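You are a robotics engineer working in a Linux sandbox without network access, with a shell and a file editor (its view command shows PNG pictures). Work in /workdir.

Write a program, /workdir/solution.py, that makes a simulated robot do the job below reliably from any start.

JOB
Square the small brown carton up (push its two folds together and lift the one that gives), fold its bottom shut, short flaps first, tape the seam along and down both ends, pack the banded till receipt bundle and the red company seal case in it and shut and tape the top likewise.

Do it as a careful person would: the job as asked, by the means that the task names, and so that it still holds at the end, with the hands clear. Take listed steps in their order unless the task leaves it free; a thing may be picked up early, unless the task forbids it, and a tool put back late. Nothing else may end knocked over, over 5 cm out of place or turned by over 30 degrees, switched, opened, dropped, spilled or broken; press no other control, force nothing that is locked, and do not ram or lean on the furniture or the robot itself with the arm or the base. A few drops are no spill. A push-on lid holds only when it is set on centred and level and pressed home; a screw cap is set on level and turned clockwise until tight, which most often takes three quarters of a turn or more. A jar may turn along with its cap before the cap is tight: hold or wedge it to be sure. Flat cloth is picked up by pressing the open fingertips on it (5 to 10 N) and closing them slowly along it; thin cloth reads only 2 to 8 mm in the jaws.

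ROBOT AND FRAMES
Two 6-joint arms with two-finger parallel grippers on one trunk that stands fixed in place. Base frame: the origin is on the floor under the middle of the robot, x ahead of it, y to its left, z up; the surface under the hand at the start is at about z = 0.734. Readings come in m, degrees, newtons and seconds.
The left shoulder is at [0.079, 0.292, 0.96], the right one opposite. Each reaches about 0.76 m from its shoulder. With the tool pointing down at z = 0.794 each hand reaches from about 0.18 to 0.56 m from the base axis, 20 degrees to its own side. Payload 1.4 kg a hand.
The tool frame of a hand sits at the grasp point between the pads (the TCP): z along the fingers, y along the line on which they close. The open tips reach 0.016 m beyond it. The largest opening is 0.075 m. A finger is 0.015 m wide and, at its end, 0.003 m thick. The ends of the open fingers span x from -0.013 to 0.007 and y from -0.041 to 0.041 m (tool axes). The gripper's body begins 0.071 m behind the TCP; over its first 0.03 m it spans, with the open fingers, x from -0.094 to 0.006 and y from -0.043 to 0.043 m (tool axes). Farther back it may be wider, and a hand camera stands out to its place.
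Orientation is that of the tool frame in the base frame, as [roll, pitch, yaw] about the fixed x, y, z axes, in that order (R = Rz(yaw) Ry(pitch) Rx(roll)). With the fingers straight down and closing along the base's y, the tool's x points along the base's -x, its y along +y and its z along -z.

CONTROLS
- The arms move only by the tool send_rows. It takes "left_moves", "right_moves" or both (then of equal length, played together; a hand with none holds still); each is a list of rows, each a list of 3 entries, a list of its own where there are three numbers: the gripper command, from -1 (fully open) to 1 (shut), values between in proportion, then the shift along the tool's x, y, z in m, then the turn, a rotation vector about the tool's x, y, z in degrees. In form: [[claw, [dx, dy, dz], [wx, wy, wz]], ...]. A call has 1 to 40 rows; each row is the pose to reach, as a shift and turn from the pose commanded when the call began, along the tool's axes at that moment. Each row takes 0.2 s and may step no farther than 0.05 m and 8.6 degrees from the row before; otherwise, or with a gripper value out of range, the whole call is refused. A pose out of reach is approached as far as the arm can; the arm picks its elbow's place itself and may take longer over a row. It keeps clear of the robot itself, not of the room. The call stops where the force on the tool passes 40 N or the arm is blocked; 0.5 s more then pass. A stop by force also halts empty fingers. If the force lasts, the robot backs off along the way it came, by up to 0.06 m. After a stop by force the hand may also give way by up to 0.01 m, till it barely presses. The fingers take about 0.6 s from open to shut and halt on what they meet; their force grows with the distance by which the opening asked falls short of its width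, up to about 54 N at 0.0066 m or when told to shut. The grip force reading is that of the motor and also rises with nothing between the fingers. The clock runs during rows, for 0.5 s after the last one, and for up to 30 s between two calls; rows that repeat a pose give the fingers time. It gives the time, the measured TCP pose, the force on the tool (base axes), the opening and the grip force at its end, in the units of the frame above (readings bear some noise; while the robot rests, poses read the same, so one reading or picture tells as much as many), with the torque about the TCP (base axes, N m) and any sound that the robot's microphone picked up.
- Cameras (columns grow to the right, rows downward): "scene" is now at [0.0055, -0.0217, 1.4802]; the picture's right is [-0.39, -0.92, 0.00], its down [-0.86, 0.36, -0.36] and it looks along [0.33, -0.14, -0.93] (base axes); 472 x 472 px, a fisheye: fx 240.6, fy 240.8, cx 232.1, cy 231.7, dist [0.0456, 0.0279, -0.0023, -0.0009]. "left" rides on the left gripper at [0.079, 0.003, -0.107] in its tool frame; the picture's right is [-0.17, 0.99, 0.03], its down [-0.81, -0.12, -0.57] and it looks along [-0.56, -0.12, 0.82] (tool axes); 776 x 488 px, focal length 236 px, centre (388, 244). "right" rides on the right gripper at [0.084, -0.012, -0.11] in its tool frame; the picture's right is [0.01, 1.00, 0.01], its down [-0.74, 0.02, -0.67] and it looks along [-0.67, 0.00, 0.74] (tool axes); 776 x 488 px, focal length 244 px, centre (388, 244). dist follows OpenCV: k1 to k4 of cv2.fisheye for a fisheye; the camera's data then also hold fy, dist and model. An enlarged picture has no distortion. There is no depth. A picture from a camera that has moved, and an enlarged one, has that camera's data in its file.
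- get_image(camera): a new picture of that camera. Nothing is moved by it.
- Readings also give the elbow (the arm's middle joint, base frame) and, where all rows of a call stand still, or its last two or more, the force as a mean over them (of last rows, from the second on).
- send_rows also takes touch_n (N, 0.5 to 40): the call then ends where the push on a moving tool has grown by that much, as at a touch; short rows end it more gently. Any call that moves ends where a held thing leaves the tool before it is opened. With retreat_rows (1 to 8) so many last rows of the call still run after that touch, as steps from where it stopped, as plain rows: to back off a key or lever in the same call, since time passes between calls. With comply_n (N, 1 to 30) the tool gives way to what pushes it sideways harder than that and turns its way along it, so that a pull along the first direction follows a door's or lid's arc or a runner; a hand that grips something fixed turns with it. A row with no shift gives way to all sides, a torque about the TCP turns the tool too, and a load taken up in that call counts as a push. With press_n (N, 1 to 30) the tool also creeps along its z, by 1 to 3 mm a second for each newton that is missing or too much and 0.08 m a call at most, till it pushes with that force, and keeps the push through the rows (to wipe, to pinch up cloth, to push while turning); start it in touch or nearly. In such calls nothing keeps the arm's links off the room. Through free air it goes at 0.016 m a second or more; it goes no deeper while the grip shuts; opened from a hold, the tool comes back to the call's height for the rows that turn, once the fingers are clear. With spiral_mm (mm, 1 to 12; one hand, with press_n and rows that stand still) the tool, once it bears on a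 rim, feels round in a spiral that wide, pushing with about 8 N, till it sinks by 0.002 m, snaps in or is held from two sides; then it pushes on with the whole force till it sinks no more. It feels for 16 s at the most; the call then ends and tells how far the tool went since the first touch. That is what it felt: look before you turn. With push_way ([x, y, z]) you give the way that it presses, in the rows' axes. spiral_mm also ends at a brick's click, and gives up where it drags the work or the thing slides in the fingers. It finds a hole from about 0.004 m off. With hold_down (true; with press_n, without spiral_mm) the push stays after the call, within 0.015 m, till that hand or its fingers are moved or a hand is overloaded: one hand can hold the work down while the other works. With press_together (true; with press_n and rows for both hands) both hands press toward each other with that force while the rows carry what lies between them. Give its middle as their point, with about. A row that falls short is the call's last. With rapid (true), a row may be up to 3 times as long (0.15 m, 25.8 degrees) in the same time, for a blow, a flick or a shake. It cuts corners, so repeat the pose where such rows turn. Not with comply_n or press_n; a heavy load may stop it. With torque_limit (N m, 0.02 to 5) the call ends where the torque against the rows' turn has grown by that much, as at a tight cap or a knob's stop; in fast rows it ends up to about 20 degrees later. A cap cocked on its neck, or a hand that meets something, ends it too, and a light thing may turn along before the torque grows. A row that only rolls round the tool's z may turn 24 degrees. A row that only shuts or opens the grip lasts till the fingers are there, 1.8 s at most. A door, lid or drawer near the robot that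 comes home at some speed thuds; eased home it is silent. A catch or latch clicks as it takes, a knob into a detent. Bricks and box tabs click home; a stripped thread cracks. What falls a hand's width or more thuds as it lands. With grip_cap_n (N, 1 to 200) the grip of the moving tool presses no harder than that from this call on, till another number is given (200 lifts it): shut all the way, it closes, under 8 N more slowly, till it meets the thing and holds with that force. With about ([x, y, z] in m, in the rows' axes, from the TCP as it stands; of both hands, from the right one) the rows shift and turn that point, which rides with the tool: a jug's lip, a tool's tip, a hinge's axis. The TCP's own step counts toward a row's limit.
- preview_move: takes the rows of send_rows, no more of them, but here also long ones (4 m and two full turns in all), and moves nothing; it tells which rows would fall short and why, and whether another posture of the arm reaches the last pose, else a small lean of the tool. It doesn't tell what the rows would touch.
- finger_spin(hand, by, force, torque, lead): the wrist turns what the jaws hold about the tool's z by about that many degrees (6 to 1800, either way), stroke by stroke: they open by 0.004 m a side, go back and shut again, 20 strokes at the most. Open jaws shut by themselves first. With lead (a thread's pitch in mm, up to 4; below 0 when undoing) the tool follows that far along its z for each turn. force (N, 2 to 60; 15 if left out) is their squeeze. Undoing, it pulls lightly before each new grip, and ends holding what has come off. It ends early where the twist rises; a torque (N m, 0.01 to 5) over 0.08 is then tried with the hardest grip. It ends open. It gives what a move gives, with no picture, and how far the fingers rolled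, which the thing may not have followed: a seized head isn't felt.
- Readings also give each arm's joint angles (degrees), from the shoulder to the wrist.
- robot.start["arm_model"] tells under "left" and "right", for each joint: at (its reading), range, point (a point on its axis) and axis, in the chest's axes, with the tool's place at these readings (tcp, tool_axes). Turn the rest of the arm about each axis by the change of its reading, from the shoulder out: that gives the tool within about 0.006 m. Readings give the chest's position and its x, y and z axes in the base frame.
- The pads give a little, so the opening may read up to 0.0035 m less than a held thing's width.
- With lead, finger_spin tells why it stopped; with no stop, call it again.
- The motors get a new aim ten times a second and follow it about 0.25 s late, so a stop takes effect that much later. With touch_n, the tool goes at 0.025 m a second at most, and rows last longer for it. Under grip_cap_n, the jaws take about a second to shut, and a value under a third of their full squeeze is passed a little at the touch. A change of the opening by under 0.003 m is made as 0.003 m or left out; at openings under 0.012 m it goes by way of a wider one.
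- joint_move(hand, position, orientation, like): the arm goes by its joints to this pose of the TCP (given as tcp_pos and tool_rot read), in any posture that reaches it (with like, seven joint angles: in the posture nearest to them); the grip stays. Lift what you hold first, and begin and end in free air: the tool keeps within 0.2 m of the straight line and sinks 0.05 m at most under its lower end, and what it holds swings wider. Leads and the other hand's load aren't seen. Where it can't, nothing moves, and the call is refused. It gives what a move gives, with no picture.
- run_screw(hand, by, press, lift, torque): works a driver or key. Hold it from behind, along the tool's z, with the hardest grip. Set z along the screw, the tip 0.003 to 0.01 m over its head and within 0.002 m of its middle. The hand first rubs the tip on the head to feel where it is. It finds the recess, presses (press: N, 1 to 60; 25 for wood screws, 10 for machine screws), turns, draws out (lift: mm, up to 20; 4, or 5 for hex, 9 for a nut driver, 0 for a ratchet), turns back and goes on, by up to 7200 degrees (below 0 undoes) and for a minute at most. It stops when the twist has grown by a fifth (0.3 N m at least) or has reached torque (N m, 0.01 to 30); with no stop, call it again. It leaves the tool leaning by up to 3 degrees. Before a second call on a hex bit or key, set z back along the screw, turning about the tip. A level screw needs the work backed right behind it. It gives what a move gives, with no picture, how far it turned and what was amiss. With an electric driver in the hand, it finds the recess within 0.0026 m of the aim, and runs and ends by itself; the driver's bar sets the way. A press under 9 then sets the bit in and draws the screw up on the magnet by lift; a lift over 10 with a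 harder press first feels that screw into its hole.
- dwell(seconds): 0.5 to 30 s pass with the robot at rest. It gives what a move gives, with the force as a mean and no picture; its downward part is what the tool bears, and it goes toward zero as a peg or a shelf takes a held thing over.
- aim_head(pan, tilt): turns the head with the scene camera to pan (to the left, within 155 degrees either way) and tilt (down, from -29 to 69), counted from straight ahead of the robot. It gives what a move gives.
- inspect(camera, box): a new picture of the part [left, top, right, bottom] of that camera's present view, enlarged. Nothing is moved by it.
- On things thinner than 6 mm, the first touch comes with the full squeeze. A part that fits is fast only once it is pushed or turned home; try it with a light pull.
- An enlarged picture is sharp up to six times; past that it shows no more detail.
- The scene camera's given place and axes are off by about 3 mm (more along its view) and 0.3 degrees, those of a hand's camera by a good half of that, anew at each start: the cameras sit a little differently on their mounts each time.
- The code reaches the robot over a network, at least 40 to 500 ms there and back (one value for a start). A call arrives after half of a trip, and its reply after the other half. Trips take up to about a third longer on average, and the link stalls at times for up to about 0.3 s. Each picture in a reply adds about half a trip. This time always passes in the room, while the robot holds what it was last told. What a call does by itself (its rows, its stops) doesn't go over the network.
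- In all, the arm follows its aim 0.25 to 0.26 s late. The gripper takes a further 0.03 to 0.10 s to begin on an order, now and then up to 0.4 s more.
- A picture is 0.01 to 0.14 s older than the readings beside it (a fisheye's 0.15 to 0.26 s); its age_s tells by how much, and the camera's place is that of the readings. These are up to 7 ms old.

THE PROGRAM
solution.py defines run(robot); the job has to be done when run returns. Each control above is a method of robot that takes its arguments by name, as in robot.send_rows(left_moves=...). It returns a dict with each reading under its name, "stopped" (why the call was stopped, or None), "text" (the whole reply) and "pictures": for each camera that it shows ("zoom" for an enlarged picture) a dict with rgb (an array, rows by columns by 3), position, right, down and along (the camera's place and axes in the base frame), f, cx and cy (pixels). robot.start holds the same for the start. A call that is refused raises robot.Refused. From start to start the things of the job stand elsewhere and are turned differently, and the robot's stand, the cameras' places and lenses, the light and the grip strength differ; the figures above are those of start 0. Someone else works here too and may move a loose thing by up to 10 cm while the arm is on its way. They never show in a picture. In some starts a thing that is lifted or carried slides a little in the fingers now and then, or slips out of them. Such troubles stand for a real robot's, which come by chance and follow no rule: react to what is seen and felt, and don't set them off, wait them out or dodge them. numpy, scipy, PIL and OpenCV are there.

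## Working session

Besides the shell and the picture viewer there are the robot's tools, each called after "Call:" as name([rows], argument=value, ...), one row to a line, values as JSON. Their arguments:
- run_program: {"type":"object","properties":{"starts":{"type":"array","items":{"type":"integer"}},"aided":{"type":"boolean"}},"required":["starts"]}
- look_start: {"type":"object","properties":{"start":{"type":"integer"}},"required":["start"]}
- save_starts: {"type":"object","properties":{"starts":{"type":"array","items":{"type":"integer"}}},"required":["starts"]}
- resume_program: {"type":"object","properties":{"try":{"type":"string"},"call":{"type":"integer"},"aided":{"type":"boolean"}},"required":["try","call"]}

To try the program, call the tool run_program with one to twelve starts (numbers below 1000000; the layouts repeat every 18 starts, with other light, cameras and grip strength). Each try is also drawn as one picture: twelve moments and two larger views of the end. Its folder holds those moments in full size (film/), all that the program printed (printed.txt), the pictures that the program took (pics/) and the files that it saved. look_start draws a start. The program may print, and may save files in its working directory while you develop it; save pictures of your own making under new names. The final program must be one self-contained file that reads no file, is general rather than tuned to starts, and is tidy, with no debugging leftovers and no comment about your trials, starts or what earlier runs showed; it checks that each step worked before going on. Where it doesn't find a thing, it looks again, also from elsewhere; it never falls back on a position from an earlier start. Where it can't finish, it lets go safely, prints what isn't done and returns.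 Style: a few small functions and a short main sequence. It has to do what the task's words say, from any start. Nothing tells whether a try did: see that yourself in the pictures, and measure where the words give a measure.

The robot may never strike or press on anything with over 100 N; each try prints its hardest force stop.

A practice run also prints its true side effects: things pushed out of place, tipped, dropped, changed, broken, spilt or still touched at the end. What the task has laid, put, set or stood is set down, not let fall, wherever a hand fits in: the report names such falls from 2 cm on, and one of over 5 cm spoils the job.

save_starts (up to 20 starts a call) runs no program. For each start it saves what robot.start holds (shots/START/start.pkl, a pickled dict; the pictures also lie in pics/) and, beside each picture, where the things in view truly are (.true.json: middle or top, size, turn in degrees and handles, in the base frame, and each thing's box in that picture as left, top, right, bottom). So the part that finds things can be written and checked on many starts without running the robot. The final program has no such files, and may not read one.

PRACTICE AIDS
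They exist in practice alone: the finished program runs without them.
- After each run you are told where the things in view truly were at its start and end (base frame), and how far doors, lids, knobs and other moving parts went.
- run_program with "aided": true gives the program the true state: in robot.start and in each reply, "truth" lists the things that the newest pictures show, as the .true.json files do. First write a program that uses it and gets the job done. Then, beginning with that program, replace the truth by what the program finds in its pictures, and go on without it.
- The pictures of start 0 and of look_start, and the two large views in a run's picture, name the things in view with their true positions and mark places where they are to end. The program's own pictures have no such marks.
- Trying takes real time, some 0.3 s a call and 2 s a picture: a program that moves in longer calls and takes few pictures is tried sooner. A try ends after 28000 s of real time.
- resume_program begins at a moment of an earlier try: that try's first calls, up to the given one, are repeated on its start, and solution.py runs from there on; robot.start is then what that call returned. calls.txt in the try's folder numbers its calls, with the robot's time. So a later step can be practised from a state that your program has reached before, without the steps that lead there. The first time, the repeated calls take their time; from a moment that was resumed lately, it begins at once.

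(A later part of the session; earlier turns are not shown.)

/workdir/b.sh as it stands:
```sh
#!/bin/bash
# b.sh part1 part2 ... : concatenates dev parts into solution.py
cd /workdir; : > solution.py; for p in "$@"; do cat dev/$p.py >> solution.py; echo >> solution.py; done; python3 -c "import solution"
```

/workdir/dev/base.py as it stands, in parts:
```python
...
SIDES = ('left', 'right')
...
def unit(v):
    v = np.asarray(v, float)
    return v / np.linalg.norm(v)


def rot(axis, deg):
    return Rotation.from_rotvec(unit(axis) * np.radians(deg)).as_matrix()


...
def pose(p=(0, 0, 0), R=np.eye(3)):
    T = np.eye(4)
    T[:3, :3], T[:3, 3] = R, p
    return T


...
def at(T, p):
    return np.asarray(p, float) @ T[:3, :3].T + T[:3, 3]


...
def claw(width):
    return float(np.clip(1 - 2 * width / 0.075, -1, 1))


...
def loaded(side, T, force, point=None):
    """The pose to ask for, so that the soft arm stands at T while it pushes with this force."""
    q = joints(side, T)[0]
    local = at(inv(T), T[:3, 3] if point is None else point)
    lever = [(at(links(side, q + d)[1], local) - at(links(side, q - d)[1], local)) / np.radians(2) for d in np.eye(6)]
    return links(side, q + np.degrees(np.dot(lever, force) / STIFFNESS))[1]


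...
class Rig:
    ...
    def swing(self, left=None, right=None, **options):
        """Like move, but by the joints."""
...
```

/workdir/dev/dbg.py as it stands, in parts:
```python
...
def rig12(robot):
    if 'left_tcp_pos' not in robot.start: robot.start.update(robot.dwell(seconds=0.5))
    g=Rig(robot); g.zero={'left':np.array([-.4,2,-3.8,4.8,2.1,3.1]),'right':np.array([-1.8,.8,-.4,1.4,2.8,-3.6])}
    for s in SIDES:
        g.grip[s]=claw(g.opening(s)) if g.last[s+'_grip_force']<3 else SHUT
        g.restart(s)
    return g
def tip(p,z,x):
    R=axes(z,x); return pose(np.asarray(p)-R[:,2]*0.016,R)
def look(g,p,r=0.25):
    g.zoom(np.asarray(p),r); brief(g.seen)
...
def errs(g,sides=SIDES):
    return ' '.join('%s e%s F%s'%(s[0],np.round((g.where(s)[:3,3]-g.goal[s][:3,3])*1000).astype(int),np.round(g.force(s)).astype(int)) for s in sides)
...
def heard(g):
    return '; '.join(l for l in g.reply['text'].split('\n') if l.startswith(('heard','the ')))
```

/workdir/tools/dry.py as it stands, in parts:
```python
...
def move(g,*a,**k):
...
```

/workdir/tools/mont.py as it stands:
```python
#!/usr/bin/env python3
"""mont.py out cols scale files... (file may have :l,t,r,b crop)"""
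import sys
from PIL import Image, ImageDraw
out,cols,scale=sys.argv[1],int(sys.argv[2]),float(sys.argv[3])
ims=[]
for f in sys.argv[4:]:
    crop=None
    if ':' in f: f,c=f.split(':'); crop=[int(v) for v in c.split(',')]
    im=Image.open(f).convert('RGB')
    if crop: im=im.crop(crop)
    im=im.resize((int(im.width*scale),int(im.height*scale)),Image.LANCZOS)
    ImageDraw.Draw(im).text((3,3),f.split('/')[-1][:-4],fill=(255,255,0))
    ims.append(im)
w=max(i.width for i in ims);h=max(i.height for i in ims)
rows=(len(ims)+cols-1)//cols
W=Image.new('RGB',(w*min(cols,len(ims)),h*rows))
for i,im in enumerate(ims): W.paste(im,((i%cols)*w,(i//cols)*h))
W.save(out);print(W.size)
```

```bash
cd /workdir
cat > dev/e18.py <<'EOF'
def run(robot):
    g=rig12(robot); c=np.array([.382,-.039,.863]); B=pose(c,rot(Z,-43)); u,v=B[:3,0],B[:3,1]
    def S(al=0,foot=-.077,out=0,up=0,F=0):
        o=[]
        for s,sg in zip(SIDES,(-1,1)):
            p=at(B,[sg*(.107+out),foot,-.127+up])+rot(u,al)@(v*.13+Z*.157)
            R=rot(u,min(al,45)*.9-5); z=R@unit(-sg*u-Z); y=R@unit(-sg*u+Z)
            T=tip(p+y*.03,z,R@v*-sg)
            o.append(loaded(s,T,-sg*u*F+Z*F*.12,p))
        return o
    def both(seq,**k):
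        g.move([h[0] for h in seq],[h[1] for h in seq],**k); print(errs(g),heard(g)); look(g,c)
    g.swing(*S(out=.025,up=.05),grips=dict(left=claw(.06),right=claw(.06)),spin=40)
    both([S(out=.025),S(),S(F=4)],speed=.05)
    both([S(a,np.interp(a,[0,50],[-.077,.06]),up=.012,F=4) for a in (0,12,25,38,50)],speed=.05)
    both([S(a,.06,F=4) for a in (50,60,70)],speed=.05)
    both([S(a,.06,F=4) for a in (80,90)],speed=.05)
    both([S(90,.06),S(90,.06,out=.025),S(90,.06,out=.04,up=.08)],speed=.05)
EOF
./b.sh base dbg gunlib e18 && python3 tools/dry.py; tail -1 runs/041_start12/calls.txt
```

```text
   !! margin right [17, 10, 4, -3, -9, -16, -22, -29, -35, -35]
L337 m [17, -35] hh 150 body 122 low 166;    !! margin right [-35, -31, -30, -33, -33]
L338 m [29, -35] hh 80 body 85 low 128;  
   !! margin right [-33, -34, -31, -28, -25, -11, -11]
L339 m [24, -34] hh 75 body 69 low 141;  
   !! margin right [-11, -7, -2, 2, 2]
L340 m [24, -11] hh 96 body 14 low 170;  
L341 m [35, 2] hh 99 body 0 low 124;  
   !! margin right [9, 12, 7, -13, -13]
L342 m [34, -13] hh 103 body 0 low 116;  
253 612.4 s inspect
```

```bash
cd /workdir && ls dev tools runs | head -100
```

```text
dev:
base.py
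dbg.py
e1.py
e10.py
e11.py
e12.py
e13.py
e14.py
e15.py
e16.py
e17.py
e18.py
e2.py
e3.py
e4.py
e5.py
e6.py
e7.py
e8.py
e9.py
gunlib.py

runs:
002_start11
003_start11
004_start11
005_start12
005_start30
006_start12
006_start30
007_start12
007_start30
008_start12
009_start12
010_start12
011_start12
012_start12
013_start12
014_start12
015_start12
016_start12
017_start12
018_start12
019_start12
020_start12
021_start12
022_start12
023_start12
024_start12
025_start12
026_start12
027_start12
028_start12
029_start12
030_start12
031_start12
032_start12
033_start12
034_start12
035_start12
036_start12
037_start12
038_start12
039_start12
040_start12
041_start12
042_start12

tools:
dry.py
gunsearch.py
kfit.py
layouts.py
mont.py
ortho.py
pnp_flat.py
turnsearch.py
```

```bash
cd /workdir && cat dev/base.py dev/dbg.py dev/gunlib.py
```

```text
import numpy as np
import cv2
from scipy.spatial.transform import Rotation
from scipy.optimize import least_squares

X, Y, Z = np.eye(3)
SIDES = ('left', 'right')
OPEN, SHUT = -1.0, 1.0


def unit(v):
    v = np.asarray(v, float)
    return v / np.linalg.norm(v)


def rot(axis, deg):
    return Rotation.from_rotvec(unit(axis) * np.radians(deg)).as_matrix()


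def rotvec(R):
    return np.degrees(Rotation.from_matrix(R).as_rotvec())


def pose(p=(0, 0, 0), R=np.eye(3)):
    T = np.eye(4)
    T[:3, :3], T[:3, 3] = R, p
    return T


def axes(z, x):
    z = unit(z)
    x = unit(np.asarray(x, float) - z * np.dot(x, z))
    return np.column_stack([x, np.cross(z, x), z])


def inv(T):
    return pose(-T[:3, :3].T @ T[:3, 3], T[:3, :3].T)


def at(T, p):
    return np.asarray(p, float) @ T[:3, :3].T + T[:3, 3]


def shifted(T, d):
    return pose(T[:3, 3] + d, T[:3, :3])


def turned(T, point, axis, deg):
    R = rot(axis, deg)
    return pose(point + R @ (T[:3, 3] - point), R @ T[:3, :3])


def blend(A, B, t):
    w = Rotation.from_matrix(A[:3, :3].T @ B[:3, :3]).as_rotvec()
    return pose(A[:3, 3] + t * (B[:3, 3] - A[:3, 3]), A[:3, :3] @ Rotation.from_rotvec(t * w).as_matrix())


def gap(A, B):
    return np.linalg.norm(A[:3, 3] - B[:3, 3]), np.linalg.norm(rotvec(A[:3, :3].T @ B[:3, :3]))


def claw(width):
    return float(np.clip(1 - 2 * width / 0.075, -1, 1))


BASE = {'left': np.array([0.06, 0.3, 0.96]), 'right': np.array([0.06, -0.3, 0.96])}
LIMITS = np.array([[-148, 148], [-88, 118], [2, 175], [-88, 88], [-88, 88], [-118, 118]], float)
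UPPER, FORE, BEND, WRIST, HAND = 0.264, 0.2523, 13.76, 0.074, np.array([0.0445, 0, 0.166])


def joints(side, T):
    """Joint angles (pan, shoulder, elbow, pitch, yaw, roll) and the stretch, 1 at the end of the reach."""
    R = T[:3, :3]
    w = T[:3, 3] - R @ HAND - BASE[side]
    pan = np.arctan2(w[1], w[0])
    out, across = np.array([np.cos(pan), np.sin(pan), 0]), np.array([-np.sin(pan), np.cos(pan), 0])
    z = R[:, 2]
    pitch, yaw = np.arctan2(z @ out, z[2]) % (2 * np.pi), np.arcsin(np.clip(z @ across, -1, 1))
    x0 = out * np.cos(pitch) - Z * np.sin(pitch)
    roll = np.arctan2(np.cross(x0, R[:, 0]) @ z, x0 @ R[:, 0])
    r, h = w @ out - 0.02 - WRIST * np.sin(pitch), w[2] - WRIST * np.cos(pitch)
    d = np.hypot(r, h)
    elbow = np.arccos(np.clip((d * d - UPPER ** 2 - FORE ** 2) / (2 * UPPER * FORE), -1, 1))
    shoulder = np.arctan2(r, h) - np.arctan2(FORE * np.sin(elbow), UPPER + FORE * np.cos(elbow))
    q = np.degrees([pan, shoulder, elbow, pitch - shoulder - elbow, yaw, roll]) + [0, 0, BEND, -BEND, 0, 0]
    return q, d / (UPPER + FORE)


def links(side, q):
    """Shoulder, elbow, pitch joint and wrist points, and the tool's pose."""
    Rp = rot(Z, q[0])
    s = BASE[side] + Rp @ X * 0.02
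    e = s + Rp @ rot(Y, q[1]) @ Z * UPPER
    p = e + Rp @ rot(Y, q[1] + q[2] - BEND) @ Z * FORE
    Rw = Rp @ rot(Y, q[1] + q[2] + q[3])
    w = p + Rw @ Z * WRIST
    R = Rw @ rot(X, -q[4]) @ rot(Z, q[5])
    return [s, e, p, w], pose(w + R @ HAND, R)


def margin(side, T):
    """Degrees left to the nearest joint limit; below 0 out of reach."""
    q, stretch = joints(side, T)
    return min((q - LIMITS[:, 0]).min(), (LIMITS[:, 1] - q).min(), (0.995 - stretch) * 500)


STIFFNESS = np.array([80, 80, 80, 10, 10, 10])


def loaded(side, T, force, point=None):
    """The pose to ask for, so that the soft arm stands at T while it pushes with this force."""
    q = joints(side, T)[0]
    local = at(inv(T), T[:3, 3] if point is None else point)
    lever = [(at(links(side, q + d)[1], local) - at(links(side, q - d)[1], local)) / np.radians(2) for d in np.eye(6)]
    return links(side, q + np.degrees(np.dot(lever, force) / STIFFNESS))[1]


def easiest(side, poses, enough=12):
    """The first of the poses that lies well within reach, else the best."""
    return max(poses, key=lambda T: min(margin(side, T), enough))


def project(cam, P):
    d = np.asarray(P, float) - cam['position']
    x, y, z = d @ cam['right'], d @ cam['down'], d @ cam['along']
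    if cam.get('model') == 'fisheye':
        r = np.hypot(x, y) + 1e-12
        t = np.arctan2(r, z)
        t = t * np.polyval(list(cam['dist'])[::-1] + [1], t * t)
        return np.stack([cam['cx'] + cam['f'] * t * x / r, cam['cy'] + cam['fy'] * t * y / r], -1)
    return np.stack([cam['cx'] + cam['f'] * x / z, cam['cy'] + cam['f'] * y / z], -1)


def rays(cam, uv):
    uv = np.asarray(uv, float)
    return ((uv[..., :1] - cam['cx']) / cam['f'] * cam['right'] + (uv[..., 1:] - cam['cy']) / cam['f'] * cam['down']
            + cam['along'])


def on_level(cam, uv, z):
    d = rays(cam, uv)
    return cam['position'] + d * (z - cam['position'][2]) / d[..., 2:]


LAG, SAG = np.array([0.45, 1.37, 0.98, 0.7, 1.0, 0.75]), np.array([0, 0.15, 0.15, 0.1, 0, 0])


class Rig:
    """Both arms. Poses are true ones: the joints' zero errors and their friction are made up for."""

    def __init__(self, robot):
        self.robot, self.last, self.scene = robot, robot.start, None
        self.zero = {s: np.zeros(6) for s in SIDES}
        self.lead = {s: np.zeros(6) for s in SIDES}
        self.sent = {s: self.reading(s) for s in SIDES}
        self.goal = dict(self.sent)
        self.grip = {s: OPEN for s in SIDES}
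        self.load = {s: None for s in SIDES}

    def reading(self, side):
        R = Rotation.from_euler('xyz', self.last[side + '_tool_rot'], degrees=True).as_matrix()
        return pose(self.last[side + '_tcp_pos'], R)

    def where(self, side):
        return links(side, joints(side, self.reading(side))[0] + self.zero[side])[1]

    def opening(self, side):
        return self.last[side + '_opening']

    def force(self, side):
        return np.array(self.last[side + '_force'])

    def restart(self, side):
        """Makes the commanded pose a known one again."""
        self.sent[side] = self.reading(side)
        try:
            self.last = self.robot.joint_move(hand=side, position=self.last[side + '_tcp_pos'],
                                              orientation=self.last[side + '_tool_rot'])
        except self.robot.Refused:
            pass
        self.goal[side], self.lead[side] = self.where(side), np.zeros(6)

    def row(self, side, T):
        q = joints(side, T)[0]
        self.lead[side] = np.clip(self.lead[side] + 3 * (q - joints(side, self.goal[side])[0]), -LAG, LAG)
        self.goal[side] = T
        if self.load[side]:
            weight, middle = self.load[side]
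            q = joints(side, loaded(side, T, Z * weight, at(T, middle)))[0]
        return links(side, np.clip(q - self.zero[side] + self.lead[side] - SAG, *(LIMITS + [0.5, -0.5]).T))[1]

    def move(self, left=None, right=None, grips=None, speed=0.15, spin=30, rest=1, **options):
        """Takes one hand or both through poses; lists of equal length are played together."""
        ways = {s: list(np.reshape(w, (-1, 4, 4))) for s, w in zip(SIDES, (left, right)) if w is not None}
        self.grip.update(grips or {})
        for s in grips or {}:
            ways.setdefault(s, [self.goal[s]])
        count = max(map(len, ways.values()))
        ways = {s: [self.goal[s]] + w + [w[-1]] * (count - len(w) + rest) for s, w in ways.items()}
        rows = []
        for s, w in ways.items():
            if min(margin(s, T) for T in w[1:]) < 0: print('   !! margin', s, [round(margin(s, T)) for T in w])
        for i in range(count + rest):
            far, turn = np.max([gap(w[i], w[i + 1]) for w in ways.values()], 0)
            n = int(max(far / (0.2 * speed), turn / (0.2 * spin)) - 1e-6) + 1
            rows += [{s: blend(w[i], w[i + 1], (k + 1) / n) for s, w in ways.items()} for k in range(n)]
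        while rows:
            aims = [{s: self.sent[s] for s in ways}]
            while rows and len(aims) < 39:
                old, new = aims[-1], {s: self.row(s, T) for s, T in rows.pop(0).items()}
                n = int(np.max([np.divide(gap(old[s], new[s]), (0.049, 8.4)) for s in ways])) + 1
                aims += [{s: blend(old[s], new[s], (k + 1) / n) for s in ways} for k in range(n)]
            steps = {s: [inv(self.sent[s]) @ aim[s] for aim in aims[1:41]] for s in ways}
            moves = {s + '_moves': [[self.grip[s], D[:3, 3].tolist(), rotvec(D[:3, :3]).tolist()] for D in steps[s]]
                     for s in ways}
            self.last = self.reply = self.robot.send_rows(**moves, **options)
            self.sent.update(aims[:41][-1])
            trouble = self.last['stopped'] or next((t for t in self.last['text'].split('\n') if 'short by' in t), None)
            if trouble:
                print('   !!', trouble)
                for s in ways:
                    self.restart(s)
                return trouble

    def swing(self, left=None, right=None, **options):
        """Like move, but by the joints."""
        ways = {}
        for s, w in zip(SIDES, (left, right)):
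            if w is not None:
                q = [joints(s, T)[0] for T in [self.goal[s], *np.reshape(w, (-1, 4, 4))]]
                ways[s] = [links(s, a + (b - a) * t)[1] for a, b in zip(q, q[1:]) for t in np.arange(1, 9) / 8]
        return self.move(**ways, **options)

    def aim(self, point):
        d = np.asarray(point) - [0.0, -0.02, 1.5]
        self.last = self.robot.aim_head(pan=float(np.degrees(np.arctan2(d[1], d[0]))),
                                        tilt=float(min(68, np.degrees(np.arctan2(-d[2], np.hypot(*d[:2]))))))
        self.scene = self.robot.get_image(camera='scene')['pictures']['scene']

    def zoom(self, point, radius):
        if self.scene is None:
            self.scene = self.robot.get_image(camera='scene')['pictures']['scene']
        half = self.scene['f'] * np.arctan2(radius, np.linalg.norm(point - self.scene['position']))
        u, v = np.clip(project(self.scene, point), half, 471 - half)
        self.seen = self.robot.inspect(camera='scene', box=[int(u - half), int(v - half), int(u + half), int(v + half)])
        return self.seen['pictures']['zoom']

np.set_printoptions(precision=4, suppress=True, linewidth=200)
def show(g, tag='', sides=SIDES):
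    for s in sides:
        T = g.where(s); C = g.goal[s]
        print(tag, s[0], 't%.0f' % g.last['clock'], 'p', T[:3,3], 'err', np.round((T[:3,3]-C[:3,3])*1000,1), np.round(rotvec(T[:3,:3]@C[:3,:3].T),1), 'F', g.force(s), 'op', g.opening(s), g.last[s+'_grip_force'], g.last['stopped'] or '')
    for l in g.last['text'].split('\n'):
        if not l.startswith(('left_','right_','clock','chest','head','left joints','right joints')): print('    >>', l)
def truth(r):
    return {t['name'].replace('small brown carton','c').strip(): t for t in r.get('truth', [])}
GUNINFO=False
def brief(r):
    o=[]
    for n,t in sorted(truth(r).items()):
        if 'now' in t and n in ('c left wall','c back wall') and 'c right wall' in truth(r): continue
        if 'now' in t and 'top' in n and abs(t['now'])<3: continue
        if 'now' in t: o.append('%s=%.0f' % (''.join(w[0] for w in n.split()[1:]).upper(), t['now']))
        elif n=='c' or ('gun' in n and GUNINFO): o.append('%s %s y%s t%s' % (n[-3:], t['centre'], t['yaw'], t.get('tilt')))
    print('   T:', ' '.join(o))

def rig12(robot):
    if 'left_tcp_pos' not in robot.start: robot.start.update(robot.dwell(seconds=0.5))
    g=Rig(robot); g.zero={'left':np.array([-.4,2,-3.8,4.8,2.1,3.1]),'right':np.array([-1.8,.8,-.4,1.4,2.8,-3.6])}
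    for s in SIDES:
        g.grip[s]=claw(g.opening(s)) if g.last[s+'_grip_force']<3 else SHUT
        g.restart(s)
    return g
def tip(p,z,x):
    R=axes(z,x); return pose(np.asarray(p)-R[:,2]*0.016,R)
def look(g,p,r=0.25):
    g.zoom(np.asarray(p),r); brief(g.seen)
import pickle
LOG=[]
def rec(g,tag=''):
    for s in SIDES: LOG.append((tag,s,joints(s,g.sent[s])[0],joints(s,g.reading(s))[0],g.force(s),np.array(g.last[s+'_torque'])))
    pickle.dump(LOG,open('log.pkl','wb'))
def wall(r):
    T=truth(r)
    for n,f in (('c right wall',lambda a:a),('c left wall',lambda a:a),('c back wall',lambda a:180-a)):
        if n in T: return round(f(T[n]['now']),1)
def errs(g,sides=SIDES):
    return ' '.join('%s e%s F%s'%(s[0],np.round((g.where(s)[:3,3]-g.goal[s][:3,3])*1000).astype(int),np.round(g.force(s)).astype(int)) for s in sides)
def hand_pts(side,T,op=0.075):
    """spheres x,y,z,r"""
    P=[]
    for sy in (1,-1):
        o=op/2
        for z,x0,w in ((.016,-.008,.002),(0,-.019,.0045),(-.015,-.03,.007),(-.03,-.04,.013),(-.05,-.06,.022),(-.065,-.094,.026)):
            P+=[(.006,sy*(o+min(w,.008)),z,0),(x0,sy*(o+min(w,.008)),z,0),((x0+.006)/2,sy*(o+w),z,0)]
        P+=[(x,sy*.045,z,0) for x in (.006,-.044,-.094) for z in (-.071,-.1)]
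    P+=[(-.0445,0,z,.029) for z in (-.12,-.14,-.166)]+[(.084,0,-.122,.016),(.04,0,-.115,.008)]
    P=np.array(P,float); P[:,:3]=at(T,P[:,:3])
    s,e,p,w=links(side,joints(side,T)[0])[0]
    A=[(*(p+(w-p)*t),.035) for t in (0,.5,1)]+[(*(e+(p-e)*t),.035) for t in (0,.25,.5,.75)]+[(*(s+(e-s)*t),.04) for t in (.5,.75)]
    return np.vstack([P,A])
def low(side,T,op=0.075):
    P=hand_pts(side,T,op); return (P[:,2]-P[:,3]).min()
def true_box(g,default=None):
    """frame at body centre, x along the seam"""
    if not hasattr(g,'seen'): return default
    c=truth(g.seen)['c']; R=rot(Z,c['yaw'])
    return pose(np.array(c['centre'])+R[:,1]*.075,R)
def heard(g):
    return '; '.join(l for l in g.reply['text'].split('\n') if l.startswith(('heard','the ')))
z0=0.736; GUNINFO=False
ROLLER=np.array([.1415,-.051,.029])
def hold(beta,flip,x=-.05):
    b=np.radians(beta); z=-Z*np.cos(b)+X*np.sin(b)
    return pose(np.array([x,-.018,.028]),axes(z,flip*X))
def gun(p,t,th):
    a=np.radians(th); return pose(p,axes(np.cross(Z,t),-t*np.cos(a)-Z*np.sin(a)))@pose(-ROLLER)
def on_flap(hinge,n,w,a,b,op=0,r=.053,beta=25):
    k=np.cross(Z,n); A,B=rot(k,a),rot(k,b)
    R=B@rot(np.cross(Z,w),-beta)@axes(-Z,-w)
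    return pose(hinge+A@Z*r-R[:,2]*.016+B@n*op/2,R)
```

```bash
cd /workdir && cat dev/e18.py tools/dry.py b.sh z.sh
```

```text
def run(robot):
    g=rig12(robot); c=np.array([.382,-.039,.863]); B=pose(c,rot(Z,-43)); u,v=B[:3,0],B[:3,1]
    def S(al=0,foot=-.077,out=0,up=0,F=0):
        o=[]
        for s,sg in zip(SIDES,(-1,1)):
            p=at(B,[sg*(.107+out),foot,-.127+up])+rot(u,al)@(v*.13+Z*.157)
            R=rot(u,min(al,45)*.9-5); z=R@unit(-sg*u-Z); y=R@unit(-sg*u+Z)
            T=tip(p+y*.03,z,R@v*-sg)
            o.append(loaded(s,T,-sg*u*F+Z*F*.12,p))
        return o
    def both(seq,**k):
        g.move([h[0] for h in seq],[h[1] for h in seq],**k); print(errs(g),heard(g)); look(g,c)
    g.swing(*S(out=.025,up=.05),grips=dict(left=claw(.06),right=claw(.06)),spin=40)
    both([S(out=.025),S(),S(F=4)],speed=.05)
    both([S(a,np.interp(a,[0,50],[-.077,.06]),up=.012,F=4) for a in (0,12,25,38,50)],speed=.05)
    both([S(a,.06,F=4) for a in (50,60,70)],speed=.05)
    both([S(a,.06,F=4) for a in (80,90)],speed=.05)
    both([S(90,.06),S(90,.06,out=.025),S(90,.06,out=.04,up=.08)],speed=.05)
"""dry run: kinematics only"""
import solution as S, numpy as np, sys
from solution import *
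class Fake:
    Refused=ValueError
    def __init__(s):
        s.T={k:links(k,np.array([sg*20,10,90,70,0,0.]))[1] for k,sg in zip(SIDES,(-1,1))}; s.t=0; s.start=s.rep()
    def rep(s):
        r={'stopped':None,'text':'','clock':s.t,'truth':[]}
        for k,T in s.T.items():
            r.update({k+'_tcp_pos':T[:3,3].tolist(),k+'_tool_rot':Rotation.from_matrix(T[:3,:3]).as_euler('xyz',degrees=True).tolist(),k+'_opening':.02,k+'_grip_force':0,k+'_force':[0,0,0],k+'_torque':[0,0,0]})
        return r
    def send_rows(s,**k):
        for h in SIDES:
            if h+'_moves' in k:
                _,d,w=k[h+'_moves'][-1]; s.T[h]=s.T[h]@pose(d,Rotation.from_rotvec(np.radians(w)).as_matrix())
        return s.rep()
    def joint_move(s,**k): return s.rep()
    def dwell(s,**k): return s.rep()
S.look=lambda *a,**k:None; S.errs=lambda *a,**k:''; S.rec=lambda *a,**k:None; S.brief=lambda *a:None
mv=Rig.move; rw=Rig.row; acc=[]
def row(g,side,T):
    r=rw(g,side,T); acc.append(dict(g.goal)); return r
def move(g,*a,**k):
    acc.clear(); r=mv(g,*a,**k); A=acc[::3]+acc[-1:]
    P=[{s:hand_pts(s,G[s],(1-g.grip[s])*.0375) for s in SIDES} for G in A]
    hh=min((np.linalg.norm(p['left'][:,None,:3]-p['right'][None,:,:3],axis=2)-p['left'][:,None,3]-p['right'][None,:,3]).min() for p in P)
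    body=min(np.hypot(np.maximum(p[s][:-4,0]-.14,0),np.maximum(np.abs(p[s][:-4,2]-.88)-.02,0)).__sub__(p[s][:-4,3]).min() for p in P for s in SIDES)
    f=sys._getframe(1)
    while f.f_code.co_name in('both','step','swing','<lambda>'): f=f.f_back
    print('L%d'%f.f_lineno,'m',[round(min(margin(s,G[s]) for G in A)) for s in SIDES],'hh %d body %d low %d'%(hh*1000,body*1000,1000*(min((p[s][:,2]-p[s][:,3]).min() for p in P for s in SIDES)-.736)),end='; ')
    return r
Rig.move=move; Rig.row=row
S.run(Fake())
#!/bin/bash
# b.sh part1 part2 ... : concatenates dev parts into solution.py
cd /workdir; : > solution.py; for p in "$@"; do cat dev/$p.py >> solution.py; echo >> solution.py; done; python3 -c "import solution"
#!/bin/bash
# z.sh cols scale lastN [run-dir] : montage of the last N zoom pictures of the latest run
cd /workdir; d=${4:-$(ls -dt runs/*/ | head -1)}; tools/mont.py /tmp/m.png $1 $2 $(ls -v $d/pics/*zoom.png | tail -n $3)
```

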